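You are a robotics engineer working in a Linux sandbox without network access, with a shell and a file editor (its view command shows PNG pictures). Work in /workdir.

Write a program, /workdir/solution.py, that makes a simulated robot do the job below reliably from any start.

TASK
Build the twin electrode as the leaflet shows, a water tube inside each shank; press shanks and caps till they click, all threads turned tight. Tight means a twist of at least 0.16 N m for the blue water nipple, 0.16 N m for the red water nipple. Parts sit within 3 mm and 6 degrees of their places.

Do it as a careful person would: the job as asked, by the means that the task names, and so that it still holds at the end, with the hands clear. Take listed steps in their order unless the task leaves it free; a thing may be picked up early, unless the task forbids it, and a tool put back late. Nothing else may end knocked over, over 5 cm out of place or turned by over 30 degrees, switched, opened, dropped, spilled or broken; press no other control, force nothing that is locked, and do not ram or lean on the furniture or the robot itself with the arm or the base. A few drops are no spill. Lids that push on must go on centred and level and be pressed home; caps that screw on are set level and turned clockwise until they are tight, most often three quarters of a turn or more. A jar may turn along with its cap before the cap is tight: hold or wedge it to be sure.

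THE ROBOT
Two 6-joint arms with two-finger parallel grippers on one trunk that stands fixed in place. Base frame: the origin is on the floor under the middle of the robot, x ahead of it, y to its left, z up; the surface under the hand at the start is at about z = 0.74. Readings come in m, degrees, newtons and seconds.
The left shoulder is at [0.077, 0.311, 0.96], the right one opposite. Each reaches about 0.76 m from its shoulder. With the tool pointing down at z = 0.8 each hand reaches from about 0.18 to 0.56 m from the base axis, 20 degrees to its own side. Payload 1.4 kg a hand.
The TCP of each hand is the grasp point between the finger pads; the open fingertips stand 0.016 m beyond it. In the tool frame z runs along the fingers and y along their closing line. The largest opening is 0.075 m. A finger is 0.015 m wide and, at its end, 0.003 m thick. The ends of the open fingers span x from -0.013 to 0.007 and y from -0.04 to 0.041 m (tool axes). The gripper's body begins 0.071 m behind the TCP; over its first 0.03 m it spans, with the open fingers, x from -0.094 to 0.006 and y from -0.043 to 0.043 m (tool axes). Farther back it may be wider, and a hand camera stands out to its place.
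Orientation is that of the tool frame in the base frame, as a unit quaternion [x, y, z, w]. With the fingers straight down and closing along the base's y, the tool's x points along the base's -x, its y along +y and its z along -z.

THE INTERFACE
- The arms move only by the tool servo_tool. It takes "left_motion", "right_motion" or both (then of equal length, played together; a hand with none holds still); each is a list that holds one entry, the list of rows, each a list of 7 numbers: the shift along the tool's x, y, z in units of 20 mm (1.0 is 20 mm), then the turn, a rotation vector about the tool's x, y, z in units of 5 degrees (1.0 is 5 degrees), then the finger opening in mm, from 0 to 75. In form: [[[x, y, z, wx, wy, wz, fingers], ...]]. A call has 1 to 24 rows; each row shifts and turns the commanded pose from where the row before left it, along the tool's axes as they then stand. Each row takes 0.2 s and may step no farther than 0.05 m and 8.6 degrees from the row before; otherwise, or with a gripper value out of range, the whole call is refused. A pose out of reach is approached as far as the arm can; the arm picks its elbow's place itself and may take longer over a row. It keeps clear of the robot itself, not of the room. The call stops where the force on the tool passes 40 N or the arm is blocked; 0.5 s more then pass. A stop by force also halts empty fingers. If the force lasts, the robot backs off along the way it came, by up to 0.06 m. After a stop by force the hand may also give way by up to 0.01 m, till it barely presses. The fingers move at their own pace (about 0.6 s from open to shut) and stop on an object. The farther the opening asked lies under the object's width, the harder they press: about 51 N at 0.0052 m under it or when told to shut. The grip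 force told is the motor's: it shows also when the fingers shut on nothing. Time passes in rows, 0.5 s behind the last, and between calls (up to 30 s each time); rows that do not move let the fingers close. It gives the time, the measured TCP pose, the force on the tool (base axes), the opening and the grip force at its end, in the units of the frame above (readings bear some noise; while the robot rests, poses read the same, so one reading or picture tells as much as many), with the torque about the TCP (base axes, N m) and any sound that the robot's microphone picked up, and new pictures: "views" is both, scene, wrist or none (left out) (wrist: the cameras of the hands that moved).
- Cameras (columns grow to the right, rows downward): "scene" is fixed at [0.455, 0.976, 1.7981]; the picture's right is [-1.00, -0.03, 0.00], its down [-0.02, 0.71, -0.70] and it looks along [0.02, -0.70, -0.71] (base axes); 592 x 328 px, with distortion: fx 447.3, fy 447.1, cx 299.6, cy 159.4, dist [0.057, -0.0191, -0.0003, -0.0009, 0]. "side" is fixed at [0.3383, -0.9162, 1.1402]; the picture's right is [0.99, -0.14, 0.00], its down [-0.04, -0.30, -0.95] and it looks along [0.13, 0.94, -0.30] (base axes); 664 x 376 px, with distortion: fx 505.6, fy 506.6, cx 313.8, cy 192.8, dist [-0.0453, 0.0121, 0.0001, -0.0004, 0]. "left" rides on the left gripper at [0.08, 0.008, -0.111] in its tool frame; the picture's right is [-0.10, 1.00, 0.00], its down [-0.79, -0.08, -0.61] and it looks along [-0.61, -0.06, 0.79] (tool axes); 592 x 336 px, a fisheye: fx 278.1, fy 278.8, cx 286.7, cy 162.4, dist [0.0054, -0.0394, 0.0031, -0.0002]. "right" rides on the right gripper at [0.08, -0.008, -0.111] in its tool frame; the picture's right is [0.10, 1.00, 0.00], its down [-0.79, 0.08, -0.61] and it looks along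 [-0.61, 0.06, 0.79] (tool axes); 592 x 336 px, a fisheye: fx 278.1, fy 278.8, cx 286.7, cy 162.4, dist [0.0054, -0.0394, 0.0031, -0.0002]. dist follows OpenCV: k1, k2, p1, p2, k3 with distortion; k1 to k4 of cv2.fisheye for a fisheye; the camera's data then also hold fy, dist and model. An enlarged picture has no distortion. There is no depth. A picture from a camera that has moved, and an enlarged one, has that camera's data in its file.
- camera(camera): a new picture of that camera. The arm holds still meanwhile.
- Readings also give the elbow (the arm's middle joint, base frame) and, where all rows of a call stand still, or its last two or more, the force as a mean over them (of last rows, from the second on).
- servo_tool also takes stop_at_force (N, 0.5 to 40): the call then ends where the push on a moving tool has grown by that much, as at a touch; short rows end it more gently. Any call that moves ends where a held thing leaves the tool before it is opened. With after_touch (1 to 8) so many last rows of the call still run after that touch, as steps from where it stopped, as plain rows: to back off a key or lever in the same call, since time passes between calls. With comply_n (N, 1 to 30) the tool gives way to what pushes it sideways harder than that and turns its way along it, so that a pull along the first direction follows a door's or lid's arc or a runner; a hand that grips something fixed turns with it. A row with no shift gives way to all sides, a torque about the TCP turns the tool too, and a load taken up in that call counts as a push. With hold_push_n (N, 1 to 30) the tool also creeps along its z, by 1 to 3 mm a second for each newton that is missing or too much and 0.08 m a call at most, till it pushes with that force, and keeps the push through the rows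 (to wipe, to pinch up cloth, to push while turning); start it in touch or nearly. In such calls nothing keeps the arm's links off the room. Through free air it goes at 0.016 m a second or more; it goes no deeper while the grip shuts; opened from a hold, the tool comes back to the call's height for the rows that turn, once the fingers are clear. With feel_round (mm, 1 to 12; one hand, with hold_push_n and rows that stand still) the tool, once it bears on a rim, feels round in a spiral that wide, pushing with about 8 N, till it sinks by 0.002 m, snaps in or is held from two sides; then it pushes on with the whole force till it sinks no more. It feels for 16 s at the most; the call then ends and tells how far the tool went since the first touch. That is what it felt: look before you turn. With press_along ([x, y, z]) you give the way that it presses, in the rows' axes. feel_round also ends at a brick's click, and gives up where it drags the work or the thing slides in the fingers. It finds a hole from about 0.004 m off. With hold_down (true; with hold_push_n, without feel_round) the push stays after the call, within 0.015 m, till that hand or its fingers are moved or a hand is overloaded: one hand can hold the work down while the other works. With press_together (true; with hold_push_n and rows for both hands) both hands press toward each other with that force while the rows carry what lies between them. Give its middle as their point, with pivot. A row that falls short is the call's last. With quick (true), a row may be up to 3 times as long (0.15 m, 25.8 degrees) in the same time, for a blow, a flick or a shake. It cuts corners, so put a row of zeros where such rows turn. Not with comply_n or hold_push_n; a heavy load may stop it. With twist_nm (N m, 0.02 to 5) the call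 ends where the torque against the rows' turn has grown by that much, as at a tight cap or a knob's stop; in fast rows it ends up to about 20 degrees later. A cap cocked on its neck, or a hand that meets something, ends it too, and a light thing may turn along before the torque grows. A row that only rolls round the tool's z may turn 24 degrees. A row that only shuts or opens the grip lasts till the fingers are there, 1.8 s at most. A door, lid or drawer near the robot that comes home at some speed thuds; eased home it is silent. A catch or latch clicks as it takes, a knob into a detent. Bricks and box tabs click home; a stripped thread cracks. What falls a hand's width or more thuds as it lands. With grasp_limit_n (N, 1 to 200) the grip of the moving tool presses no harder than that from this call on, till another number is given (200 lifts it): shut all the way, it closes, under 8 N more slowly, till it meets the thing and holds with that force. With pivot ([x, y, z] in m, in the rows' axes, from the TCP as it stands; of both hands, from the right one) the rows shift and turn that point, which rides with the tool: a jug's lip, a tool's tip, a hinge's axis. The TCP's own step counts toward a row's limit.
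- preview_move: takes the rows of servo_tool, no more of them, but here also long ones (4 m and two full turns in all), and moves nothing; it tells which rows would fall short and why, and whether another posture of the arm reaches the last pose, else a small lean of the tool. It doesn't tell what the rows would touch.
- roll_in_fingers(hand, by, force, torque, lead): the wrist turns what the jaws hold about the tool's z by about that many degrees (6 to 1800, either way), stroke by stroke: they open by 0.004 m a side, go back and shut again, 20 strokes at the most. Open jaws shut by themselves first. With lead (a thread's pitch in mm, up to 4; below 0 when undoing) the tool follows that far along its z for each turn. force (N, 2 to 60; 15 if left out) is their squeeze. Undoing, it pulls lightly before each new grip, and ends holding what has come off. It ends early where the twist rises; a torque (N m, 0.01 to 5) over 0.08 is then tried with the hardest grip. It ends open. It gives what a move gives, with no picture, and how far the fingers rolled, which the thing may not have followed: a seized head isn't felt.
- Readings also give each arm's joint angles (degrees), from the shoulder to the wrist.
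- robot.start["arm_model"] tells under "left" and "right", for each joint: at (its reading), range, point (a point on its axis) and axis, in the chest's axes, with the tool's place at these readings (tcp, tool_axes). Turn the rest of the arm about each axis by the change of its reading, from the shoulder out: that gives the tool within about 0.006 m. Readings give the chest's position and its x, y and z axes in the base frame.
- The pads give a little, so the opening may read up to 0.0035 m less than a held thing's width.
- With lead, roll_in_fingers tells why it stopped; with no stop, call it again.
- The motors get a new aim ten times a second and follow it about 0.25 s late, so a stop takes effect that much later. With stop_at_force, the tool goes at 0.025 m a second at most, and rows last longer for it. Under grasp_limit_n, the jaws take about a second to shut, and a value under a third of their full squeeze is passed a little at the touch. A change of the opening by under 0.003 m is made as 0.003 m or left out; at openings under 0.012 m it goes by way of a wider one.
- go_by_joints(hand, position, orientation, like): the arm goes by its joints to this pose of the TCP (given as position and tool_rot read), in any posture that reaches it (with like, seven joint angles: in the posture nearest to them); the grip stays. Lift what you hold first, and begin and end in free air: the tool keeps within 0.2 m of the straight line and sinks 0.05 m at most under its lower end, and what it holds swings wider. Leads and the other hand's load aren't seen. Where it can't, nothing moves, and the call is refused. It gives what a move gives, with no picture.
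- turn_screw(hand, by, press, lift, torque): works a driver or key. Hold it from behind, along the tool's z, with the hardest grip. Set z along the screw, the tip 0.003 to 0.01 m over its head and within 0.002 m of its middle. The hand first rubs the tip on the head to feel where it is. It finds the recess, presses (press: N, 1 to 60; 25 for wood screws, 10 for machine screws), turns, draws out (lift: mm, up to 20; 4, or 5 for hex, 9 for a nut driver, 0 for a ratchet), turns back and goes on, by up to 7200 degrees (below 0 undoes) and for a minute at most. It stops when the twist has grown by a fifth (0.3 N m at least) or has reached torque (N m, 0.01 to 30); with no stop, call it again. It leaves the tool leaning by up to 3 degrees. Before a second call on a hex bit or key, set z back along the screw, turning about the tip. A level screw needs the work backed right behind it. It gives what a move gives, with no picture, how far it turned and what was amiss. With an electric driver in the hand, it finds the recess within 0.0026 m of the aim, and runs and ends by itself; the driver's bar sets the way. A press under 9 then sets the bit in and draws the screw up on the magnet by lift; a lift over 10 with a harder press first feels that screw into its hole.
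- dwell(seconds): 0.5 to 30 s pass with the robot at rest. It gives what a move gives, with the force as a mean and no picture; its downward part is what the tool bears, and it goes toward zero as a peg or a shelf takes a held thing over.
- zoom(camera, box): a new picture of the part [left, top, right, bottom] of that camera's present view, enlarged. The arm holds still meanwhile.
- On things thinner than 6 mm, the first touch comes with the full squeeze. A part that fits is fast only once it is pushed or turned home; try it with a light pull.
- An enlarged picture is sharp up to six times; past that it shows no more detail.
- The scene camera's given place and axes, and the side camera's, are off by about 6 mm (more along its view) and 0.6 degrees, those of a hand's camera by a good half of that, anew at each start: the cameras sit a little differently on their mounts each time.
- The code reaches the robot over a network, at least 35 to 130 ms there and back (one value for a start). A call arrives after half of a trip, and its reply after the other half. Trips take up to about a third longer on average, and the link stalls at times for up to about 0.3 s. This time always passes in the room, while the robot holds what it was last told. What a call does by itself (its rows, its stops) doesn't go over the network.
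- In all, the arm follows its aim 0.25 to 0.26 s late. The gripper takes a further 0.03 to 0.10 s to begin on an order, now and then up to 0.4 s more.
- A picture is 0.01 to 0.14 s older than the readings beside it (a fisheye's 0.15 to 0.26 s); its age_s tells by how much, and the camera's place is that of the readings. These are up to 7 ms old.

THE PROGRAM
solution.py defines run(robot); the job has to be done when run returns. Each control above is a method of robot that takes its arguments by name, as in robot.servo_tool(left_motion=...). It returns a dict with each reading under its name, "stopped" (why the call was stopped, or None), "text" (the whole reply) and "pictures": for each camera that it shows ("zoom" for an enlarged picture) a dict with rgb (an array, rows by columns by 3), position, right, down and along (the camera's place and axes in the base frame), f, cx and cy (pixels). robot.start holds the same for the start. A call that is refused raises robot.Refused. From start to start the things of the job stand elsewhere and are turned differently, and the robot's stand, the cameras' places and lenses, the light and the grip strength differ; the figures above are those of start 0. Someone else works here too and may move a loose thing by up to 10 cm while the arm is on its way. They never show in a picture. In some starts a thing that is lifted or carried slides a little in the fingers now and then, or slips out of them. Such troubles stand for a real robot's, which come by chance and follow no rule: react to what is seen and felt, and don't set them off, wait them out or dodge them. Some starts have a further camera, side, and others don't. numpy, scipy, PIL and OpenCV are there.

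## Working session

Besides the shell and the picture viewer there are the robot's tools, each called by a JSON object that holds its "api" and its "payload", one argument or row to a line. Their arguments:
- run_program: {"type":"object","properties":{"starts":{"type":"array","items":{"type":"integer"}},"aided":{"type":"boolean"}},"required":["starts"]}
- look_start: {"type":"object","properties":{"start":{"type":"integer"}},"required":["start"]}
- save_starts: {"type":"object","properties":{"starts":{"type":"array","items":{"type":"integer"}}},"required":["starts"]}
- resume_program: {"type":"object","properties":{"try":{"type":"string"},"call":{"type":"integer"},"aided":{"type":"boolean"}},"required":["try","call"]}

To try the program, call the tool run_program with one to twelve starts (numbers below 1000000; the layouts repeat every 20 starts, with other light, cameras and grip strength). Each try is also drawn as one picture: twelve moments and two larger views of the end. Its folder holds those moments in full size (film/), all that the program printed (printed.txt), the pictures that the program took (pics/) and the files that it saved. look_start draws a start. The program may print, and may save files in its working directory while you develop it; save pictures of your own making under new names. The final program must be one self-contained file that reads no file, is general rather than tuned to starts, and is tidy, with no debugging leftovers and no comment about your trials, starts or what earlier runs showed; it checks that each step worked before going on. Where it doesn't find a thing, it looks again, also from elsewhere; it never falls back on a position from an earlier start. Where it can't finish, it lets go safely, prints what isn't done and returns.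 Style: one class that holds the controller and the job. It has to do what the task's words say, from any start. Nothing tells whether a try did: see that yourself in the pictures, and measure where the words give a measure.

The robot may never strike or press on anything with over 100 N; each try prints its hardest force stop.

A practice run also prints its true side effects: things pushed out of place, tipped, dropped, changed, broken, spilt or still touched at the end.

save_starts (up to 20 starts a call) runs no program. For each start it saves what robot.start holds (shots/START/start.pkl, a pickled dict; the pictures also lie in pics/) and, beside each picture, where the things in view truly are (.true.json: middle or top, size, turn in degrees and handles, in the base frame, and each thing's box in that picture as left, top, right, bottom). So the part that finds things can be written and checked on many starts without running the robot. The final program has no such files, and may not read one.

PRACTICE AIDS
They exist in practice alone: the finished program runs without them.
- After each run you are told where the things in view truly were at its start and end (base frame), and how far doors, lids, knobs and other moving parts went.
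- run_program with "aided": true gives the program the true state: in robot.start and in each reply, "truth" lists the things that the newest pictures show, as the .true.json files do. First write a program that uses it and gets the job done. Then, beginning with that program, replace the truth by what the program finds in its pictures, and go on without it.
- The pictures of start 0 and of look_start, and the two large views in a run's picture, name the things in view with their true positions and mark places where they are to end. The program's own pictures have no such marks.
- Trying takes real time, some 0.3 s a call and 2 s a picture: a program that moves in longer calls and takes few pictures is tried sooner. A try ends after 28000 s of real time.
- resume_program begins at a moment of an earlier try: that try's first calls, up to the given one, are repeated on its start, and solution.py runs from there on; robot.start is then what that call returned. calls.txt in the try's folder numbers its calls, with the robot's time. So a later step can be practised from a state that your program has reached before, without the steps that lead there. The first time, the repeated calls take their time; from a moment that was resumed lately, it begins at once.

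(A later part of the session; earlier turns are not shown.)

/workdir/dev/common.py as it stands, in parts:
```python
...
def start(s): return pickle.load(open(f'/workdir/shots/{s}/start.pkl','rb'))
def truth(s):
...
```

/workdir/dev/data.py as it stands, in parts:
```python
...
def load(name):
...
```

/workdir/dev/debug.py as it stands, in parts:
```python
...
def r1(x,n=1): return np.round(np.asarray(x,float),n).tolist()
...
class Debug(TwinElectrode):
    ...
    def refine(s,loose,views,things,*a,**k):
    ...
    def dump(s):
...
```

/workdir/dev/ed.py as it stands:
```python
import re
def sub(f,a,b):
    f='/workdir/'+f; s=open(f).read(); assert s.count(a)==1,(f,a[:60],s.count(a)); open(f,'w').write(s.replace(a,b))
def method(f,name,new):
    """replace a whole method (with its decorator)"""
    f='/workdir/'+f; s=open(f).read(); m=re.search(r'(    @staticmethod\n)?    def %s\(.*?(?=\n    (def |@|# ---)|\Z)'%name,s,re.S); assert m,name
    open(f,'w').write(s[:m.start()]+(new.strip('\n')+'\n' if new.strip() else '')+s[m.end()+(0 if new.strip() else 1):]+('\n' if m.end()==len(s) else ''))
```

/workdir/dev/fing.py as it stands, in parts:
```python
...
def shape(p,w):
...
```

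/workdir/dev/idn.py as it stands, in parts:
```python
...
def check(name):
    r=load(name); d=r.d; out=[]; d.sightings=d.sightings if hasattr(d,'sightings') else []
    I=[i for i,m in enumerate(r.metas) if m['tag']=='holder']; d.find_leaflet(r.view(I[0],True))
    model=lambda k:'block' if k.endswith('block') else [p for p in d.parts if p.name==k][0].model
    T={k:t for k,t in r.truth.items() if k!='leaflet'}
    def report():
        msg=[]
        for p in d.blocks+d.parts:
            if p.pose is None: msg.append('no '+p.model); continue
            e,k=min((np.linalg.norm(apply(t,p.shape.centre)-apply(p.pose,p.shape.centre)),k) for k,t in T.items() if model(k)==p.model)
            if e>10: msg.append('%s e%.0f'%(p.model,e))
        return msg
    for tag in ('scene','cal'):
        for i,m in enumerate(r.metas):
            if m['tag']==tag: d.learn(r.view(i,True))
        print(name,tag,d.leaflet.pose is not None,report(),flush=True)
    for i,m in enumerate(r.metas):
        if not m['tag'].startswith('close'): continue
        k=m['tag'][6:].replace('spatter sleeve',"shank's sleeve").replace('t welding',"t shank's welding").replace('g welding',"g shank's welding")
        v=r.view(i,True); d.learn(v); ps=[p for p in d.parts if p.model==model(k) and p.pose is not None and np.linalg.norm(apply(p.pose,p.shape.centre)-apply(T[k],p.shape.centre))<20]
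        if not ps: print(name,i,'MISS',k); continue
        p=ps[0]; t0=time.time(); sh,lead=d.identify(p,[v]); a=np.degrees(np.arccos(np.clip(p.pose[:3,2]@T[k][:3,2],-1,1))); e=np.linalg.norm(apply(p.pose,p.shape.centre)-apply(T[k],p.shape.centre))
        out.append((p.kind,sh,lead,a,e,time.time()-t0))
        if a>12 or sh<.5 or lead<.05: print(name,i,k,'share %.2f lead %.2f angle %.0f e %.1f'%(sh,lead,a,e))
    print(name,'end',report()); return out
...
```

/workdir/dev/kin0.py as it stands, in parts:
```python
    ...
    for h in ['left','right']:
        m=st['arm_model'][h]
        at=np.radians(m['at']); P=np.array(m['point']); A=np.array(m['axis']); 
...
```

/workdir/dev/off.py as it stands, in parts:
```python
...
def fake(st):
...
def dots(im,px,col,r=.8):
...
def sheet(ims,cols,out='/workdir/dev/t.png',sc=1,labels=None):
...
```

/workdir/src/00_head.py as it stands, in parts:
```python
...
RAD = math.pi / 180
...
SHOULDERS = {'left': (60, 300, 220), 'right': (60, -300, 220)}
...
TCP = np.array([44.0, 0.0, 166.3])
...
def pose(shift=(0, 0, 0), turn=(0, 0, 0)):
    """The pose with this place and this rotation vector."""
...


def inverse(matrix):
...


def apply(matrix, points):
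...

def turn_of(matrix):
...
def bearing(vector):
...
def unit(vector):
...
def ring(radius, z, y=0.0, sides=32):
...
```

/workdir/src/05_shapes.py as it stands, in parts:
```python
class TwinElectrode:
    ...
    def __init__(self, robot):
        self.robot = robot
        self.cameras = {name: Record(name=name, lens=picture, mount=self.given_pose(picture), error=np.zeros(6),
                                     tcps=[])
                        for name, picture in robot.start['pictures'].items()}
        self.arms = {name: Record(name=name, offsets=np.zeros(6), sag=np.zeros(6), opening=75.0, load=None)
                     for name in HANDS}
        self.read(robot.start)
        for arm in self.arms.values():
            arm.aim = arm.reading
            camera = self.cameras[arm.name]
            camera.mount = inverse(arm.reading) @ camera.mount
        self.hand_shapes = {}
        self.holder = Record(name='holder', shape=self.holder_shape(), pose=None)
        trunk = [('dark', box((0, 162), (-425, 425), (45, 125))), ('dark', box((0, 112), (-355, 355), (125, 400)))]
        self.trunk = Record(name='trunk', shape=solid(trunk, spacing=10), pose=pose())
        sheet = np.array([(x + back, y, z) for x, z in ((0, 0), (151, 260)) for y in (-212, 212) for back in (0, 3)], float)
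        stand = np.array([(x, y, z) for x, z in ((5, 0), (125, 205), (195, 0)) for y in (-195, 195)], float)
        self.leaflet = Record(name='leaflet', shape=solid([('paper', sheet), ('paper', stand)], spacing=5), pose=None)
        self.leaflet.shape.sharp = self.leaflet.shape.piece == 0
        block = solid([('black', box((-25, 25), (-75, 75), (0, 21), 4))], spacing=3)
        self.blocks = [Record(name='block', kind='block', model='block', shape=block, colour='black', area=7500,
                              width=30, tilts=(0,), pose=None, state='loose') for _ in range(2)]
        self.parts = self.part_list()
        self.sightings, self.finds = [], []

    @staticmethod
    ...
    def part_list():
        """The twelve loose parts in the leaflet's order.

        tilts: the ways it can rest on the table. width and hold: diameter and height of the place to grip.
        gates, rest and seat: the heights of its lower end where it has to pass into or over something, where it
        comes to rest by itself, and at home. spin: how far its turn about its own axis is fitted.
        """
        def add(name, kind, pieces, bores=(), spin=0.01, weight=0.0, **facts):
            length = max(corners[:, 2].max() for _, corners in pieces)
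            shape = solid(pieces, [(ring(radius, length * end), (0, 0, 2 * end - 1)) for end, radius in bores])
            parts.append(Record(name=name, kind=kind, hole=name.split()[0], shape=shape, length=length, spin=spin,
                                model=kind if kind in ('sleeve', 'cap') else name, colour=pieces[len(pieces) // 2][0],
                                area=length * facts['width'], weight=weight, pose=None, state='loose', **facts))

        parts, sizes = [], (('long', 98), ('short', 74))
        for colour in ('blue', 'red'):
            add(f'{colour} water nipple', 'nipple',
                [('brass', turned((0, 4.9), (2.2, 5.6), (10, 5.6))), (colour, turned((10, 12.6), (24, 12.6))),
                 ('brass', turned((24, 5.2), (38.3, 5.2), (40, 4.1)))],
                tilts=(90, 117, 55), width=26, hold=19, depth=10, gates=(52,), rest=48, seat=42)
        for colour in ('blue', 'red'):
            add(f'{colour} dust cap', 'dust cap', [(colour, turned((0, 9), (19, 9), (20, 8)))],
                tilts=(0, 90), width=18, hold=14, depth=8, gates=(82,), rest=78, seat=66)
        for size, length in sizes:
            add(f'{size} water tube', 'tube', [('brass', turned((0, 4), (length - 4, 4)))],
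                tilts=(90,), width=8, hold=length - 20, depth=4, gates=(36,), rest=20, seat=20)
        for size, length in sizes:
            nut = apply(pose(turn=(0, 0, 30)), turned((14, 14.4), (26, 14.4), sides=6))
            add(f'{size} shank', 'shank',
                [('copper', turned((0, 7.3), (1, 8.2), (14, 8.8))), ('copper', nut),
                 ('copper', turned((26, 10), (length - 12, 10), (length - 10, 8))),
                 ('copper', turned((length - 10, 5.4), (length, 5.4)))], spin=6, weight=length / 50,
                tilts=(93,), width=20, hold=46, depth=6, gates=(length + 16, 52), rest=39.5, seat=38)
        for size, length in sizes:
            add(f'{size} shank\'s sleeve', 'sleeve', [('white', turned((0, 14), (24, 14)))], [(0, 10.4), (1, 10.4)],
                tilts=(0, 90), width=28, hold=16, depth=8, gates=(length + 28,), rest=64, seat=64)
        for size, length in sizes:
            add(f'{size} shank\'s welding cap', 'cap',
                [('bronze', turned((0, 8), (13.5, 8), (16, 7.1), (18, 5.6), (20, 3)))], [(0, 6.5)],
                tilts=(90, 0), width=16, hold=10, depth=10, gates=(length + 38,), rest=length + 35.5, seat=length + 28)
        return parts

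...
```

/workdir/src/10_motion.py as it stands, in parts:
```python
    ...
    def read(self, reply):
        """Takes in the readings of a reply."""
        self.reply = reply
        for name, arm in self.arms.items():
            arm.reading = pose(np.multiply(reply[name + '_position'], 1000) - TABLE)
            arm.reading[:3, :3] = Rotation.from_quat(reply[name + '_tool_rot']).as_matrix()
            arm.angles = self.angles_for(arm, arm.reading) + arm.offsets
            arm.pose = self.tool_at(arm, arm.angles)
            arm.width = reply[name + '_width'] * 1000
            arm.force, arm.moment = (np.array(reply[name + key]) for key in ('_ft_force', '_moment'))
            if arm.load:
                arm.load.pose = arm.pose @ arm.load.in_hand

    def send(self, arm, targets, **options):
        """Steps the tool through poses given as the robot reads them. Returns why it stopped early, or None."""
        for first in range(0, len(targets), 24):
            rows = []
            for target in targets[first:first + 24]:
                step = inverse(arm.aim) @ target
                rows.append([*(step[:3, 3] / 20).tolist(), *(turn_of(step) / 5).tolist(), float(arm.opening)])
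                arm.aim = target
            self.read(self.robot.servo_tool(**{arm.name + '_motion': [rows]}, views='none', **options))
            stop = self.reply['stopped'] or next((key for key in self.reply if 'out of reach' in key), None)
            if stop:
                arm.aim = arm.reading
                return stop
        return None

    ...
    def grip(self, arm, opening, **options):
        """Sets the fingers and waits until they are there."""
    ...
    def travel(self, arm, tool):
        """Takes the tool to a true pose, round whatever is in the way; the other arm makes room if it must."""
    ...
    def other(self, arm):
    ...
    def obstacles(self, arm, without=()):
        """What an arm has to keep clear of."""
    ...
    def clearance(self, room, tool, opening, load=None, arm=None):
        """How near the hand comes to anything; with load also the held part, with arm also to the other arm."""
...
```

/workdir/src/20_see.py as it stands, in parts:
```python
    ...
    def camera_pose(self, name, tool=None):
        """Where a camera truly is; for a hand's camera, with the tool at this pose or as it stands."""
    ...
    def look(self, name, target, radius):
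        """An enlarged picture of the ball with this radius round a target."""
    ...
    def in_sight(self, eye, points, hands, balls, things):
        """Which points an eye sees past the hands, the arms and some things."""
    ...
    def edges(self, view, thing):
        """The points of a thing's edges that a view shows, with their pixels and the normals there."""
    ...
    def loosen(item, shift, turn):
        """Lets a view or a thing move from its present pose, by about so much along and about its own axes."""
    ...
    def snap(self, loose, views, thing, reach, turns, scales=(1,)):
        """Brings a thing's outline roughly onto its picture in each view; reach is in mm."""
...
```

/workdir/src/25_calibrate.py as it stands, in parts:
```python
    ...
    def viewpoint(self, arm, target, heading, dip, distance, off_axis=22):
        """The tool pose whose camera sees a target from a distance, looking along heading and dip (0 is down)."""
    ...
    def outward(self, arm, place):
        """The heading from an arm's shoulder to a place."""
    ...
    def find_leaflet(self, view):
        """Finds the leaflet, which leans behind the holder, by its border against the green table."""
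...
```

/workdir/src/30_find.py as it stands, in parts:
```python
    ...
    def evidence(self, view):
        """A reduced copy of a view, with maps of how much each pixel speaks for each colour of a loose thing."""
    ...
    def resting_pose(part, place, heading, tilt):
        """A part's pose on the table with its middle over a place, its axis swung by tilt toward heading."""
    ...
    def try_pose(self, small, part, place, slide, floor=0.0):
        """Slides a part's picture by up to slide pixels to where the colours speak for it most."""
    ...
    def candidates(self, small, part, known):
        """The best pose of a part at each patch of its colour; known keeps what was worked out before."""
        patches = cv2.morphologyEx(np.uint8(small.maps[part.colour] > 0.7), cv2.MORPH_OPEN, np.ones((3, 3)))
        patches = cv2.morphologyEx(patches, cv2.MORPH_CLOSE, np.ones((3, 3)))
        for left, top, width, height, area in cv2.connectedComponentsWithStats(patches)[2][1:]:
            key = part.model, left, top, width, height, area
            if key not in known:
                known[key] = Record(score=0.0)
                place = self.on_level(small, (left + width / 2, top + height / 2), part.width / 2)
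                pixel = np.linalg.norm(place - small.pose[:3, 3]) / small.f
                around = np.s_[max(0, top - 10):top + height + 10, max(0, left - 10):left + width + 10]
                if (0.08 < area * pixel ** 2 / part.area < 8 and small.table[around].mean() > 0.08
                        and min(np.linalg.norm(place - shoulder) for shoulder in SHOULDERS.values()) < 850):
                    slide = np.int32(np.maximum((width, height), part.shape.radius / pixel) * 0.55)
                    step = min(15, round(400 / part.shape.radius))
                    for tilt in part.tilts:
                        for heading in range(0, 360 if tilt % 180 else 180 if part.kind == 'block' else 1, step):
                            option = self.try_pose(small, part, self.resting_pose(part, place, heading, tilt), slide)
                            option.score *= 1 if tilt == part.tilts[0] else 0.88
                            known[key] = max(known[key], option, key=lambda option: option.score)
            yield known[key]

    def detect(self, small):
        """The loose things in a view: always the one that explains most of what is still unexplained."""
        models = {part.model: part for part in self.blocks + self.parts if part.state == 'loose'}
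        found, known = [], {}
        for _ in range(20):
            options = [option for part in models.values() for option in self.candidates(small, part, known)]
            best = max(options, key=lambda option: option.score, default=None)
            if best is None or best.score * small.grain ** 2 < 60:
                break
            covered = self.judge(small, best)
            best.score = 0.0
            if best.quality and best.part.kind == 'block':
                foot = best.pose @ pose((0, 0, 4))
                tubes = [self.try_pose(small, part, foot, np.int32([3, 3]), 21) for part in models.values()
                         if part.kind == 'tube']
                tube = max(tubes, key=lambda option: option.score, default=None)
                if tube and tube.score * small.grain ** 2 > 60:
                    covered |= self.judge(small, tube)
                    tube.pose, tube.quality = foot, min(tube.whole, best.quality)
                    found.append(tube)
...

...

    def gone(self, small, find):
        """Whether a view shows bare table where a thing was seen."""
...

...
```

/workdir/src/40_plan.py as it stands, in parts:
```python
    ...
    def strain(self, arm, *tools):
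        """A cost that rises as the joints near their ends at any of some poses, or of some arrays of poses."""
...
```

```bash
cd /workdir/dev; cat > e.py <<'E'
from ed import *
f='src/05_shapes.py'
sub(f,"""        tilts: the ways it can rest on the table. width and hold: diameter and height of the place to grip.""",
"""        tilts: the ways it is laid out on the table; fallen: the further ways it may land if it slips from the fingers.
        width and hold: diameter and height of the place to grip. depth: how far the TCP stays before that place.""")
sub(f,"def add(name, kind, pieces, bores=(), spin=0.01, weight=0.0, **facts):","def add(name, kind, pieces, bores=(), spin=0.01, weight=0.0, fallen=(), **facts):")
sub(f,"weight=weight, pose=None, state='loose', **facts))","weight=weight, fallen=fallen, pose=None, state='loose',\n                                support=0.0, **facts))")
sub(f,"pose=None, state='loose') for","pose=None, state='loose', support=0.0) for")
sub(f,"""(19, 9), (20, 8)))],
                tilts=(0, 90),""","""(19, 9), (20, 8)))], [(0, 5.2)],
                tilts=(0,), fallen=(90, 180),""")
sub(f,"tilts=(90,), width=8,","tilts=(), fallen=(90,), width=8,")
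sub(f,"tilts=(0, 90), width=28","tilts=(0,), fallen=(90,), width=28")
sub(f,"tilts=(90, 0), width=16","tilts=(90,), fallen=(0,), width=16")
sub(f,"self.sightings, self.finds = [], []","self.sightings, self.finds = [], []\n        self.ground, self.unseen = np.zeros((0, 3)), np.zeros(0)")
f='src/10_motion.py'
sub(f,"""            rows = []
            for target in targets[first:first + 24]:
                step = inverse(arm.aim) @ target
                rows.append([*(step[:3, 3] / 20).tolist(), *(turn_of(step) / 5).tolist(), float(arm.opening)])
                arm.aim = target
            self.read(self.robot.servo_tool(**{arm.name + '_motion': [rows]}, views='none', **options))
""","""            way = [arm.aim, *targets[first:first + 24]]
            steps = [inverse(a) @ b for a, b in zip(way, way[1:])]
            rows = [[*(step[:3, 3] / 20).tolist(), *(turn_of(step) / 5).tolist(), float(arm.opening)] for step in steps]
            self.read(self.robot.servo_tool(**{arm.name + '_motion': [rows]}, views='none', **options))
            arm.aim = way[-1]
""")
f='src/30_find.py'
sub(f,"key = part.model, left, top, width, height, area","key = part.model, part.tilts, left, top, width, height, area")
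sub(f,"models = {part.model: part for part in self.blocks + self.parts if part.state == 'loose'}","models = {(part.model, part.tilts): part for part in self.blocks + self.parts if part.state == 'loose'}")
sub(f,"""                         if part.kind == 'tube']""","""                         if not part.tilts]""")
s=open('/workdir/'+f).read(); s=s[:s.index('    def gone(')].rstrip('\n')+'\n'; open('/workdir/'+f,'w').write(s)
open('/workdir/src/35_locate.py','w').write('''
    # ------------------------------------------------------------------ keeping track of the loose things

    def shown(self, view, points):
        """Which points lie in a view, with nothing before them."""
        pixels = self.pixels(view, points)
        inside = ((pixels > 0) & (pixels < np.array(view.rgb.shape[1::-1]))).all(axis=1)
        large = [thing for thing in self.things() if thing.shape.radius > 60]
        return inside & self.in_sight(view.pose[:3, 3], points, view.hands, view.balls, large)

    @staticmethod
    def merit(view, points):
        """How much a view counts at some points: the nearer and steeper, the more."""
        ways = view.pose[:3, 3] - points
        return 500 * ways[..., 2] / (ways ** 2).sum(-1)

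    def note_find(self, part, place, weight):
        self.finds.append(Record(part=part, pose=place, centre=apply(place, part.shape.centre), weight=weight))

    def learn(self, view):
        """Adds what a view shows to the finds. Older finds in it fade, or go where the table is bare now."""
        small = self.evidence(view)
        for find in self.finds:
            if self.shown(view, find.centre + (0, 0, 12) + ring(find.part.width / 2, 0, sides=6)).all():
                still = self.try_pose(small, find.part, find.pose, np.int32([7 / small.grain] * 2)).score > 0
                find.weight *= 0.6 * still
        self.finds = [find for find in self.finds if find.weight]
        for find in self.detect(small):
            self.note_find(find.part, find.pose, find.quality * self.merit(view, find.pose[:3, 3]))
        seen = np.all([self.shown(view, self.ground + step) for step in ring(14, 0, sides=4)], axis=0)
        self.unseen = self.unseen * np.exp(-2 * seen * self.merit(view, self.ground))
        self.assign()

    def assign(self):
        """Gives each loose thing the place at which the finds speak most for it."""
        def together(a, b):
            reach = max(16, a.part.shape.radius * (a.part.model == b.part.model))
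            return np.linalg.norm(a.centre - b.centre) < reach and (a.part.kind == 'block') == (b.part.kind == 'block')

        finds, loose = self.finds, [thing for thing in self.blocks + self.parts if thing.state == 'loose']
        for find in finds:
            find.support = sum(other.weight for other in finds if other.part.model == find.part.model and together(find, other))
        chosen = {thing.model: [] for thing in self.blocks + self.parts}
        while finds:
            best = max(finds, key=lambda find: find.support + find.weight)
            model = best.part.model
            wanted = len(chosen[model]) < sum(thing.model == model for thing in loose)
            chosen[model] += [best] * wanted
            finds = [find for find in finds if not (together(find, best) and (wanted or find.part.model == model))]
        for twins in chosen.values():
            twins.sort(key=lambda find: find.centre @ self.holder.pose[:3, 1])
        for thing in loose:
            find = chosen[thing.model].pop() if chosen[thing.model] else Record(pose=None, support=0.0)
            thing.pose, thing.support = find.pose, find.support

    def forget(self, part):
        """Drops the finds of a part at its place."""
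        centre = apply(part.pose, part.shape.centre)
        self.finds = [find for find in self.finds if np.linalg.norm(find.centre - centre) > (
            part.shape.radius + 10 if find.part.model == part.model else 16 * (find.part.kind != 'block'))]

    def hand_view(self, points, radius, earlier=(), hidden=None):
        """Looks at some points with the hand's camera that sees them best, from elsewhere than in earlier views."""
        target, options = points.mean(axis=0), []
        for arm, turn, dip, distance in itertools.product(self.arms.values(), range(-80, 81, 20), (12, 25, 38, 50, 62),
                                                          radius + np.array([130, 180, 240, 310, 400])):
            tool = self.viewpoint(arm, target, self.outward(arm, target) + turn, dip, distance, 20)
            eye = self.camera_pose(arm.name, tool)[:3, 3]
            alike = sum(max(0, unit(eye - target) @ unit(view.pose[:3, 3] - target)) ** 8 for view in earlier)
            way = np.linalg.norm(tool[:3, 3] - arm.pose[:3, 3])
            cost = self.strain(arm, tool) + distance / 120 + (dip / 40) ** 2 + 5 * alike + way / 600
            if tool[2, 3] > 115 and cost < math.inf and not arm.load:
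                options.append((cost, arm, tool, eye))
        rooms = {name: self.obstacles(arm) for name, arm in self.arms.items()}
        things, best = [thing for thing in self.things() if thing is not hidden], Record(cost=math.inf)
        for cost, arm, tool, eye in sorted(options, key=lambda option: option[0]):
            if cost < best.cost:
                cost += 10 * (1 - self.in_sight(eye, points, [], np.zeros((0, 4)), things).mean())
            if cost < best.cost and self.clearance(rooms[arm.name], tool, 75) > 28:
                best = Record(cost=cost, arm=arm, tool=tool)
        if best.cost == math.inf:
            return None
        self.travel(best.arm, best.tool)
        self.grip(best.arm, 75)
        return self.look(best.arm.name, target, radius)

    def mark_unseen(self, near=None):
        """Counts all of the table within reach as not yet looked at, most of all near a place."""
        ground = apply(self.holder.pose, list(itertools.product(range(-390, 301, 30), range(-600, 601, 30), [8])))
        reach = np.min([np.linalg.norm(ground - shoulder, axis=1) for shoulder in SHOULDERS.values()], axis=0)
        fixed = [thing for thing in (self.holder, self.leaflet) if thing.pose is not None]
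        ground = ground[(reach < 780) & (ground[:, 0] > 175)]
        self.ground = ground[self.in_sight(np.array([400, 0, 1e5]), ground, [], np.zeros((0, 4)), fixed)]
        distance = np.linalg.norm(self.ground - (self.holder.pose[:3, 3] if near is None else near), axis=1)
        self.unseen = 1 / (1 + (distance / (350 if near is None else 110)) ** 2)

    def seek(self, things, looks):
        """Looks at the least seen parts of the table until some things are surely found."""
        near, views = np.linalg.norm(self.ground[:, None] - self.ground, axis=2) < 95, []
        while min(thing.support for thing in things) < 0.45 and len(views) < looks:
            patch = near[(near @ self.unseen ** 2).argmax()]
            view = self.hand_view(self.ground[patch & (self.unseen > self.unseen[patch].max() / 3)], 140, views)
            self.unseen[patch] *= 0.5
            views.append(view or self.look('scene', self.ground[patch].mean(axis=0), 150))
            self.learn(views[-1])
            if view and len(views) % 2 == 0:
                self.learn(self.look('scene', self.ground[patch].mean(axis=0), 150))

    def fit_resting(self, part, views, reach):
        """Fits a part that rests on the table to some views. Returns the share of its edges that fit in each."""
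        up = np.abs(part.pose[2, :3])
        loose = [self.loosen(part, 4 - 3.5 * up, (0.5 + 200 / part.length * up) * (1, 1, 0) + (0, 0, part.spin))]
        self.snap(loose, views[:1], part, reach, (-8, -4, 0, 4, 8))
        loose += [self.loosen(Record(**vars(view)), 2, 0.3) for view in views[1:]]
        self.snap(loose[1:], loose[1:], part, reach, (0,)) if views[1:] else None
        return self.refine(loose, views[:1] + loose[1:], [part])[:, 0]

    def identify(self, part, views):
        """Tries all ways in which a part may rest at its place. Returns how well the best fits, and its lead."""
        centre, heading, options = apply(part.pose, part.shape.centre), bearing(part.pose[:3, 2]), []
        turns = (0, 180) if part.length > 60 else range(0, 360, 24)
        places = [self.resting_pose(part, centre, heading + turn, tilt) for tilt in part.tilts
                  for turn in (turns if tilt % 180 else [0])]
        for part.pose in places or [part.pose]:
            options.append((self.fit_resting(part, views, 6).mean(), part.pose))
        share, part.pose = max(options, key=lambda option: option[0])
        cosines = [place[:3, 2] @ part.pose[:3, 2] for _, place in options]
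        both_ways = part.kind in ('tube', 'sleeve')
        return share, share - max([0] + [other for (other, _), cosine in zip(options, cosines)
                                         if (abs(cosine) if both_ways else cosine) < 0.85])

    def locate(self, part):
        """Finds a loose part and makes sure from near by how it lies."""
        views, centre = [], None
        for _ in range(9):
            if part.pose is None:
                self.mark_unseen(centre)
                self.seek([part], 24)
            if part.pose is None:
                part.tilts, part.fallen = part.tilts + part.fallen, ()
                raise RuntimeError(f'the {part.name} is not found')
            centre = apply(part.pose, part.shape.centre)
            skin = apply(part.pose, part.shape.skin)
            view = self.hand_view(skin[skin[:, 2] > (22 if not part.tilts else 3)][::4], 105, views, part)
            views = [view, *views] if view else []
            if view:
                self.learn(view)
            if part.pose is None or np.linalg.norm(apply(part.pose, part.shape.centre) - centre) > 45:
                views = []
                continue
            share, lead = self.identify(part, views) if views else (0, 0)
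            if share > 0.5 and lead > (0.12, 0.06, 0)[len(views) - 1]:
                return
            if len(views) % 3 == 0:
                self.forget(part)
                self.assign()
                views = []
        raise RuntimeError(f'the {part.name} is not made out')
''')
E
python3 e.py; sed -i "s/d.sightings=d.sightings if hasattr(d,'sightings') else \[\]/d.mark_unseen()/; s/if a>12 or sh/if (12<a and not (sh>.75 and 50<a<110)) or sh/" idn.py; export OMP_NUM_THREADS=1 OPENBLAS_NUM_THREADS=1; time python3 idn.py 0 12 | sort -s -k1,1 | cut -c5-
```

```text
start0 scene True []
start0 cal True []
start0 end []
start2 scene True ['no blue dust cap', 'no sleeve']
start2 cal True ['no blue dust cap', 'no sleeve']
start2 31 long shank's sleeve share 0.48 lead 0.48 angle 0 e 7.6
start2 end []
start21 scene True []
start21 cal True ['no short water tube']
start21 33 MISS short water tube
start21 end ['block e24', 'short water tube e24']
start24 scene True ['long shank e435']
start24 cal True ['block e12']
start24 27 long shank share 0.71 lead 0.47 angle 58 e 2.4
start24 end []
start25 scene True []
start25 cal True []
start25 end []
start26 scene True ['no block', 'red water nipple e11', 'no red dust cap', 'no short water tube', 'short shank e14', 'no cap']
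start26 cal True ['no block', 'no red dust cap', 'no short water tube', 'no cap']
start26 30 red water nipple share 0.40 lead 0.04 angle 36 e 8.0
start26 31 MISS short water tube
start26 end ['no block', 'red water nipple e35', 'no short water tube']
start29 scene True ['no blue water nipple', 'no long water tube', 'short water tube e537', 'no long shank', 'short shank e10', 'no sleeve']
start29 cal True ['short shank e10']
start29 end []
start30 scene True ['no block', 'no red dust cap', 'no short water tube', 'no long shank', 'no short shank', 'sleeve e380', 'no cap']
start30 cal True ['block e13', 'no short water tube', 'sleeve e380']
start30 23 long shank share 0.54 lead 0.17 angle 74 e 4.1
start30 31 MISS short water tube
start30 end ['block e13', 'no short water tube']
start33 scene True ['no block', 'no blue water nipple', 'no long water tube', 'long shank e444']
start33 cal True ['no block', 'no blue water nipple', 'no long water tube', 'no short water tube', 'long shank e444']
start33 25 MISS long water tube
start33 27 MISS blue dust cap
start33 28 long shank share 0.34 lead 0.05 angle 1 e 18.4
start33 30 MISS short water tube
start33 end ['no block', 'blue water nipple e17', 'blue dust cap e90', 'no long water tube', 'no short water tube', 'long shank e18', 'no cap']
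start34 scene True ['block e17', 'block e14', 'blue water nipple e13', 'red water nipple e22', 'blue dust cap e19', 'long water tube e17', 'short water tube e14', 'short shank e20', 'sleeve e12', 'cap e12']
start34 cal True ['block e17', 'block e14', 'no red water nipple', 'long water tube e17', 'no short water tube', 'sleeve e514']
start34 25 MISS long shank's welding cap
start34 26 MISS long water tube
start34 27 MISS blue water nipple
start34 30 MISS short water tube
start34 end ['block e17', 'block e14', 'no long water tube', 'no short water tube', 'no cap']
start35 scene True []
start35 cal True []
start35 25 long shank share 0.75 lead 0.21 angle 91 e 1.8
start35 end []
start38 scene True []
start38 cal True ['block e17', 'sleeve e315']
start38 end ['block e17']
[[0.78, 0.87, 0.97], [0.14, 0.28, 0.34], [0.26, 1.79, 4.42], [1.55, 2.87, 5.79], [0.96, 1.0, 1.08]]
 cap [[0.82, 0.89, 0.95], [0.82, 0.89, 0.95], [0.15, 0.21, 0.3], [0.38, 1.51, 4.55], [0.06, 0.07, 0.07]]
le [[0.86, 0.91, 0.97], [0.15, 0.23, 0.29], [0.21, 0.43, 90.51], [1.66, 3.19, 5.28], [3.09, 3.32, 3.55]]
k [[0.6, 0.77, 0.83], [0.18, 0.45, 0.54], [0.3, 0.8, 42.09], [1.1, 3.49, 6.69], [0.14, 0.15, 0.16]]
ve [[0.75, 0.94, 0.98], [0.75, 0.94, 0.98], [0.08, 0.27, 0.37], [1.38, 1.93, 2.75], [0.07, 0.07, 0.08]]
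 [[0.74, 0.8, 0.89], [0.74, 0.8, 0.89], [0.09, 0.2, 0.35], [1.21, 3.39, 5.26], [0.07, 0.07, 0.07]]
real	2m51.760s
user	5m31.389s
sys	0m2.399s
```

```bash
cd /workdir/dev; cat > show.py <<'E'
from data import *
ims=[];L=[]
for a in sys.argv[1:]:
    st,i=a.split('/'); name=[n for n in RUNS if n.endswith('start'+st)][0]; r=load(name); d=r.d; I=[i for i,m in enumerate(r.metas) if m['tag']=='holder']; d.find_leaflet(r.view(I[0],True))
    v=r.view(int(i),True); im=v.rgb[:,:,::-1].copy(); small=d.evidence(v); F=d.detect(small)
    for f in F: dots(im,d.edges(v,Record(shape=f.part.shape,pose=f.pose))[1],(255,0,255))
    for k,t in r.truth.items(): dots(im,d.pixels(v,t[None,:3,3]),(0,255,255),3)
    ims.append(cv2.resize(im,None,fx=.62,fy=.62,interpolation=cv2.INTER_AREA)); L.append(a+' '+' '.join('%s%.1f'%(f.part.model[:7],f.quality) for f in F))
sheet(ims,4,labels=L)
E
OMP_NUM_THREADS=1 python3 show.py 21/33 26/30 26/31 30/31 33/25 33/27 33/28 33/30 34/25 34/26 34/27 34/30
```

```text
(no output)
```

View /workdir/dev/t.png

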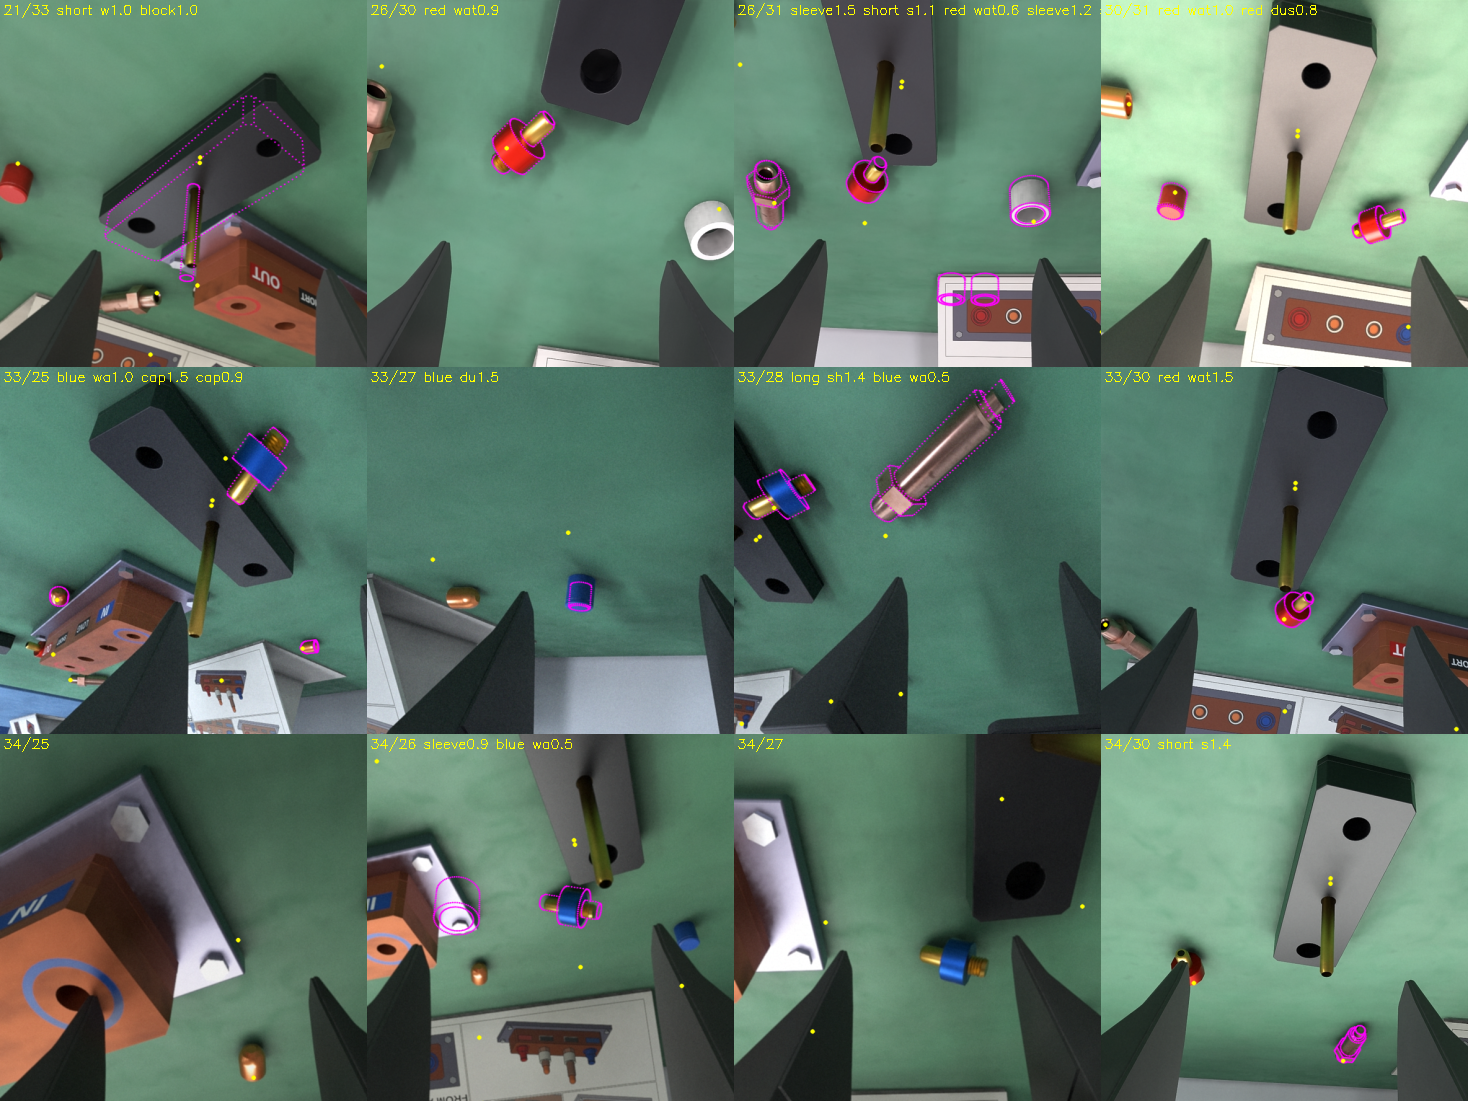

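```bash
cd /workdir/dev; cat > t6.py <<'E'
from data import *
for name in ('008_start33','008_start34','008_start26'):
    r=load(name); d=r.d; print(name,{h:r1(a.offsets) for h,a in d.arms.items()})
    for i,m in enumerate(r.metas):
        if m['tag'].startswith('close') and 23<i<32:
            c=[c for c in r.log['calls'] if c[0]==m['n']][0][3]; c0=[c for c in r.log['calls'] if c[0]==m['n']-1][0][3]; h=m['camera']
            prev=[c for c in r.log['calls'] if m['n']-5<c[0]<m['n']]
            print(i,h,r1(m['angles'],0),c0.get(h+'_joint angles'),[ (x[3].get('stopped'),[k[:30] for k in x[3] if 'reach' in k]) for x in prev if x[3].get('stopped') or [k for k in x[3] if 'reach' in k]])
E
OMP_NUM_THREADS=1 python3 t6.py
```

```text
008_start33 {'left': [0.7, 0.3, -0.1, 2.7, -0.3, -4.7], 'right': [0.2, 0.3, -0.6, 2.6, 1.5, 2.0]}
24 left [-17.0, 62.0, 49.0, 29.0, 8.0, 4.0] [16.5, 62.0, 0.0, 49.5, 28.5, 82.0, -3.7] []
25 left [-7.0, 28.0, 101.0, 27.0, 21.0, 32.0] [6.5, 27.8, 0.0, 100.4, 26.9, 69.1, -31.9] []
26 left [-8.0, 47.0, 69.0, 55.0, 6.0, 1.0] [7.9, 47.4, 0.0, 68.8, 54.6, 83.5, -1.2] []
27 left [-8.0, 81.0, 18.0, 41.0, 11.0, 9.0] [8.4, 80.4, 0.0, 19.1, 40.8, 78.4, -9.0] []
28 left [4.0, 51.0, 65.0, 56.0, 9.0, 22.0] [-4.3, 51.1, 0.0, 64.8, 56.6, 81.2, -21.6] []
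29 right [-11.0, 49.0, 62.0, 44.0, -1.0, -1.0] [-11.1, 48.7, 0.0, 62.4, 43.6, 89.0, -0.9] []
30 right [-11.0, -10.0, 138.0, 24.0, -13.0, -24.0] [-10.6, -10.1, 0.0, 137.8, 24.5, 77.2, -24.4] []
31 right [2.0, 36.0, 81.0, 53.0, -4.0, -20.0] [2.2, 36.0, 0.0, 80.8, 53.0, 85.6, -19.8] []
008_start34 {'left': [3.1, 0.0, 0.1, 3.6, -0.5, 0.6], 'right': [1.8, -0.4, 0.1, -4.0, -2.7, 1.2]}
24 left [-26.0, 34.0, 91.0, 55.0, 0.0, -9.0] [26.4, 33.8, 0.0, 90.9, 54.7, 89.8, 8.5] []
25 left [-18.0, 72.0, 20.0, 68.0, 4.0, 1.0] [18.0, 72.4, 0.0, 18.7, 68.7, 86.3, -0.8] [(None, ['left hand out of reach, approa'])]
26 left [-15.0, 13.0, 112.0, 38.0, -5.0, -8.0] [15.3, 12.6, 0.0, 111.5, 38.4, 94.5, 7.7] []
27 left [-12.0, 75.0, 15.0, 76.0, -4.0, -19.0] [11.9, 73.0, 0.0, 18.7, 74.4, 94.0, 19.5] [(None, ['left hand out of reach, approa'])]
28 left [-4.0, 56.0, 60.0, 52.0, -10.0, -17.0] [3.6, 56.4, 0.0, 59.2, 52.4, 99.8, 16.7] []
29 right [-10.0, 42.0, 74.0, 45.0, 6.0, 8.0] [-9.6, 41.8, 0.0, 74.6, 45.3, 96.4, 7.7] [(None, ['left hand out of reach, approa'])]
30 right [2.0, 13.0, 116.0, 28.0, 5.0, 2.0] [1.9, 12.8, 0.0, 115.8, 27.8, 94.5, 1.7] []
31 right [3.0, 12.0, 116.0, 48.0, 5.0, 14.0] [2.5, 11.7, 0.0, 116.4, 48.2, 94.9, 14.1] []
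008_start26 {'left': [-2.4, -0.1, -0.1, -1.1, -0.0, 5.3], 'right': [-2.9, 0.8, 0.1, 4.9, -0.6, -3.7]}
24 left [-12.0, 20.0, 102.0, 34.0, -11.0, -26.0] [11.8, 19.9, 0.0, 101.8, 34.1, 100.9, 26.5] []
25 left [-3.0, 55.0, 51.0, 52.0, 1.0, -3.0] [2.7, 54.5, 0.0, 51.7, 51.8, 89.1, 3.1] []
26 left [6.0, 4.0, 125.0, 44.0, -2.0, -20.0] [-5.7, 4.5, 0.0, 124.8, 44.0, 92.0, 20.2] []
27 left [9.0, 30.0, 90.0, 54.0, 0.0, -3.0] [-8.9, 29.8, 0.0, 89.9, 53.5, 89.9, 3.3] []
28 right [-5.0, 27.0, 94.0, 45.0, 0.0, 3.0] [-5.2, 26.5, 0.0, 94.8, 44.9, 90.2, 3.1] []
29 right [-4.0, 42.0, 72.0, 37.0, 4.0, 12.0] [-3.9, 41.7, 0.0, 72.8, 36.9, 94.1, 11.8] []
30 right [3.0, 58.0, 40.0, 68.0, -1.0, -7.0] [3.4, 57.1, 0.0, 40.9, 67.8, 89.2, -6.9] []
31 right [10.0, 6.0, 120.0, 21.0, 6.0, 14.0] [9.9, 5.5, 0.0, 120.9, 20.4, 95.8, 14.0] []
```

```bash
cd /workdir/dev; cat > t6.py <<'E'
from data import *
for name,i in (('008_start26',31),('008_start34',26),('008_start33',28),('008_start33',27)):
    r=load(name); d=r.d; m=r.metas[i]; h=m['camera']
    for c in r.log['calls']:
        if m['n']-4<c[0]<=m['n']: print(name,c[0],c[1],c[3].get('time'),c[3].get(h+'_joint angles'),c[3].get(h+'_ft_force'),c[3].get(h+'_moment'),c[3].get('stopped'), c[2].get('box'), c[3]['text'][:0])
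    print(r.files[i], m['n'], m['f'], m['centre'], open(r.files[i].replace('.png','.json')).read()[:400].replace('\n','').replace(' ',''))
print(fake(0).robot.start['arm_model']['left'])
E
OMP_NUM_THREADS=1 python3 t6.py
```

```text
008_start26 76 zoom None None None None None [181, 0, 379, 198] 
008_start26 77 servo_tool 85.0 [9.9, 5.5, 0.0, 121.5, 20.2, 95.8, 14.0] [5.4, 0.0, 0.9] [-0.01, 0.1, 0.06] None None 
008_start26 78 servo_tool 86.0 [9.9, 5.5, 0.0, 120.9, 20.4, 95.8, 14.0] [2.5, -0.1, 1.4] [-0.01, 0.08, -0.05] None None 
008_start26 79 zoom None None None None None [176, 0, 377, 200] 
/workdir/runs/008_start26/pics/092_zoom.png 79 679.2 [329.6 488.2] {"position":[0.299,-0.2408,0.9507],"right":[0.0044,1.0,-0.0043],"down":[0.32,0.0027,0.9475],"along":[0.9474,-0.0056,-0.32],"f":679.2,"cx":329.6,"cy":488.2,"age_s":0.205}
008_start34 60 zoom None None None None None [170, 1, 378, 209] 
008_start34 61 servo_tool 69.2 [15.3, 12.1, 0.0, 112.1, 38.3, 94.6, 7.7] [5.1, -1.2, -0.3] [0.05, 0.03, -0.04] None None 
008_start34 62 servo_tool 70.2 [15.3, 12.6, 0.0, 111.5, 38.4, 94.5, 7.7] [4.6, -1.0, -0.3] [0.01, 0.08, -0.04] None None 
008_start34 63 zoom None None None None None [189, 31, 392, 233] 
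/workdir/runs/008_start34/pics/073_zoom.png 63 709.7 [283.6 391. ] {"position":[0.2851,0.2344,0.9689],"right":[0.2067,0.9763,0.064],"down":[0.5444,-0.1691,0.8216],"along":[0.813,-0.135,-0.5665],"f":709.7,"cx":283.6,"cy":391.0,"age_s":0.19}
008_start33 66 zoom None None None None None [130, 0, 371, 240] 
008_start33 67 servo_tool 77.5 [-4.3, 51.1, 0.0, 65.1, 56.6, 81.1, -21.6] [-3.2, -1.3, 0.4] [0.02, 0.02, 0.0] None None 
008_start33 68 servo_tool 78.4 [-4.3, 51.1, 0.0, 64.8, 56.6, 81.2, -21.6] [4.6, 1.1, 1.7] [-0.01, 0.04, 0.03] None None 
008_start33 69 zoom None None None None None [120, 0, 378, 258] 
/workdir/runs/008_start33/pics/080_zoom.png 69 491.0 [399.9 388.4] {"position":[0.4338,0.3728,0.9232],"right":[0.4016,0.9127,-0.0751],"down":[0.6299,-0.2157,0.746],"along":[0.6647,-0.3469,-0.6617],"f":491.0,"cx":399.9,"cy":388.4,"age_s":0.219}
008_start33 63 zoom None None None None None [129, 0, 379, 250] 
008_start33 64 servo_tool 74.3 [8.3, 81.3, 0.0, 18.0, 40.7, 78.4, -9.0] [-3.7, 1.1, 2.0] [-0.03, -0.06, 0.06] None None 
008_start33 65 servo_tool 75.3 [8.4, 80.4, 0.0, 19.1, 40.8, 78.4, -9.0] [-5.2, 0.7, 2.1] [0.02, -0.06, 0.02] None None 
008_start33 66 zoom None None None None None [130, 0, 371, 240] 
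/workdir/runs/008_start33/pics/077_zoom.png 66 535.7 [400.1 416. ] {"position":[0.5807,0.2395,0.8434],"right":[0.4514,0.8923,0.0118],"down":[0.1683,-0.098,0.9809],"along":[0.8764,-0.4407,-0.1945],"f":535.7,"cx":400.1,"cy":416.0,"age_s":0.19}
{'at': [-33.6, 5.05, 0.0, 95.18, 79.24, 90.78, -33.47], 'range': [[-148.0, 173.0], [-88.0, 118.0], [0.0, 0.0], [2.0, 175.0], [-88.0, 88.0], [2.0, 178.0], [-118.0, 118.0]], 'point': [[0.06, 0.3, -0.0409], [0.0767, 0.311, 0.0], [0.0767, 0.311, 0.0], [0.096, 0.3239, 0.263], [0.3057, 0.4632, 0.2785], [0.3392, 0.4855, 0.2049], [0.3063, 0.4642, 0.1692]], 'axis': [[0.0, 0.0, -1.0], [-0.5534, 0.8329, 0.0], [0.0, 0.0, 0.0], [-0.5534, 0.8329, 0.0], [-0.5534, 0.8329, 0.0], [0.8329, 0.5534, 0.0093], [-0.0003, -0.0165, 0.9999]], 'slides': [False, False, False, False, False, False, False], 'tcp': [0.2623, 0.4663, 0.0382], 'tool_axes': [[-1.0, -0.0023, -0.0003], [-0.0023, 0.9999, 0.0165], [0.0003, 0.0165, -0.9999]]}
```

```bash
cd /workdir/dev; cat > t6.py <<'E'
from data import *
def one(name):
    r=load(name); d=r.d; out=[]; I=[i for i,m in enumerate(r.metas) if m['tag']=='holder']; d.find_leaflet(r.view(I[0],True)); last={}
    model=lambda k:'block' if k.endswith('block') else [p for p in d.parts if p.name==k][0].model
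    T={k:t for k,t in r.truth.items() if k!='leaflet'}
    for i,m in enumerate(r.metas):
        if m['tag'] in('cal',) : last[m['camera']]=m['angles']
        if not m['tag'].startswith('close'): continue
        v=r.view(i,True); E=[]
        for f in d.detect(d.evidence(v)):
            if f.part.kind in('tube','block') or f.quality<.8: continue
            c=apply(f.pose,f.part.shape.centre); e,t=min(((np.linalg.norm(apply(t,f.part.shape.centre)-c),apply(t,f.part.shape.centre)) for k,t in T.items() if model(k)==f.part.model),key=lambda x:x[0])
            if e<100: a,b=unit(apply(inverse(v.pose),[c,t])); E.append(np.cross(a,b)/RAD)
        if E: out.append((name[9:],i,m['camera'],np.median(E,axis=0),len(E),m['angles'],m['angles']-last[m['camera']]))
        last[m['camera']]=m['angles']
    return out
import multiprocessing as mp; cv2.setNumThreads(1)
O=sum(mp.Pool(2).map(one,RUNS),[]); pickle.dump(O,open('verr.pkl','wb'))
print(np.percentile([np.linalg.norm(o[3]) for o in O],[25,50,75,90,95]))
for o in O:
    if np.linalg.norm(o[3])>1.1: print(o[:3],r1(o[3]),o[4],r1(o[5],0),r1(o[6],0))
E
OMP_NUM_THREADS=1 python3 t6.py
```

```text
[0.3 0.5 0.8 1.2 1.7]
('2', 23, 'left') [0.6, -1.1, -0.3] 1 [-11.0, 50.0, 63.0, 48.0, -1.0, 1.0] [3.0, 47.0, -65.0, 2.0, 3.0, 22.0]
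('2', 28, 'left') [0.0, -1.3, -0.4] 1 [29.0, 45.0, 65.0, 65.0, -4.0, -14.0] [15.0, 7.0, -13.0, 6.0, -2.0, -18.0]
('2', 31, 'left') [0.5, -1.7, -0.5] 1 [84.0, 27.0, 95.0, 54.0, -1.0, 10.0] [29.0, 21.0, -29.0, 8.0, 1.0, 14.0]
('2', 32, 'left') [0.3, -1.0, -0.4] 1 [89.0, -11.0, 139.0, 48.0, -2.0, -3.0] [4.0, -38.0, 44.0, -6.0, -1.0, -13.0]
('24', 30, 'left') [-0.1, -1.1, -0.3] 1 [19.0, 54.0, 45.0, 58.0, -0.0, 1.0] [12.0, 45.0, -71.0, 31.0, -2.0, -3.0]
('24', 31, 'right') [-1.3, 1.1, 0.3] 1 [5.0, 41.0, 69.0, 58.0, 3.0, 10.0] [-45.0, 8.0, -12.0, 27.0, -10.0, -5.0]
('24', 32, 'right') [-0.6, 0.8, 0.6] 1 [20.0, 32.0, 85.0, 32.0, 7.0, 8.0] [15.0, -9.0, 16.0, -26.0, 4.0, -1.0]
('25', 26, 'left') [1.9, -0.3, 0.0] 1 [-2.0, 77.0, 14.0, 83.0, 8.0, -0.0] [-0.0, 48.0, -89.0, 42.0, -2.0, -13.0]
('26', 29, 'right') [0.6, 1.1, 0.5] 2 [-4.0, 42.0, 72.0, 37.0, 4.0, 12.0] [1.0, 15.0, -22.0, -8.0, 4.0, 9.0]
('26', 30, 'right') [2.1, 1.2, 0.7] 1 [3.0, 58.0, 40.0, 68.0, -1.0, -7.0] [7.0, 16.0, -33.0, 31.0, -5.0, -19.0]
('26', 31, 'right') [-3.6, 0.7, -0.0] 2 [10.0, 6.0, 120.0, 21.0, 6.0, 14.0] [6.0, -52.0, 81.0, -48.0, 6.0, 21.0]
('29', 30, 'right') [-1.1, 0.2, -0.0] 2 [-9.0, 1.0, 127.0, 42.0, -1.0, -8.0] [-43.0, -26.0, 34.0, 16.0, 9.0, 8.0]
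('29', 31, 'right') [-1.2, 0.6, 0.2] 2 [-8.0, 12.0, 115.0, 42.0, -0.0, 1.0] [1.0, 11.0, -12.0, 1.0, 1.0, 8.0]
('29', 32, 'right') [-0.6, 0.9, 0.2] 1 [16.0, 40.0, 79.0, 36.0, 1.0, 4.0] [24.0, 28.0, -36.0, -6.0, 1.0, 3.0]
('33', 27, 'left') [8.1, -2.2, 0.7] 1 [-8.0, 81.0, 18.0, 41.0, 11.0, 9.0] [-0.0, 33.0, -50.0, -13.0, 5.0, 8.0]
('33', 28, 'left') [-5.0, -0.0, -0.8] 1 [4.0, 51.0, 65.0, 56.0, 9.0, 22.0] [13.0, -30.0, 47.0, 15.0, -3.0, 13.0]
('33', 29, 'right') [0.4, 1.0, 0.4] 1 [-11.0, 49.0, 62.0, 44.0, -1.0, -1.0] [-28.0, 40.0, -56.0, 24.0, 11.0, 19.0]
('34', 26, 'left') [14.4, -9.1, 1.3] 1 [-15.0, 13.0, 112.0, 38.0, -5.0, -8.0] [3.0, -59.0, 92.0, -30.0, -8.0, -9.0]
('34', 32, 'right') [-0.1, 1.1, 0.3] 1 [-2.0, 52.0, 60.0, 37.0, -12.0, -21.0] [-5.0, 40.0, -57.0, -11.0, -16.0, -35.0]
('35', 30, 'right') [-0.1, 1.1, 0.3] 1 [0.0, 15.0, 112.0, 47.0, 3.0, 13.0] [-33.0, -15.0, 22.0, 16.0, 11.0, 30.0]
('38', 31, 'right') [0.3, 1.0, 0.4] 2 [-8.0, 65.0, 28.0, 78.0, -1.0, 3.0] [9.0, 6.0, -12.0, 5.0, 2.0, 19.0]
```

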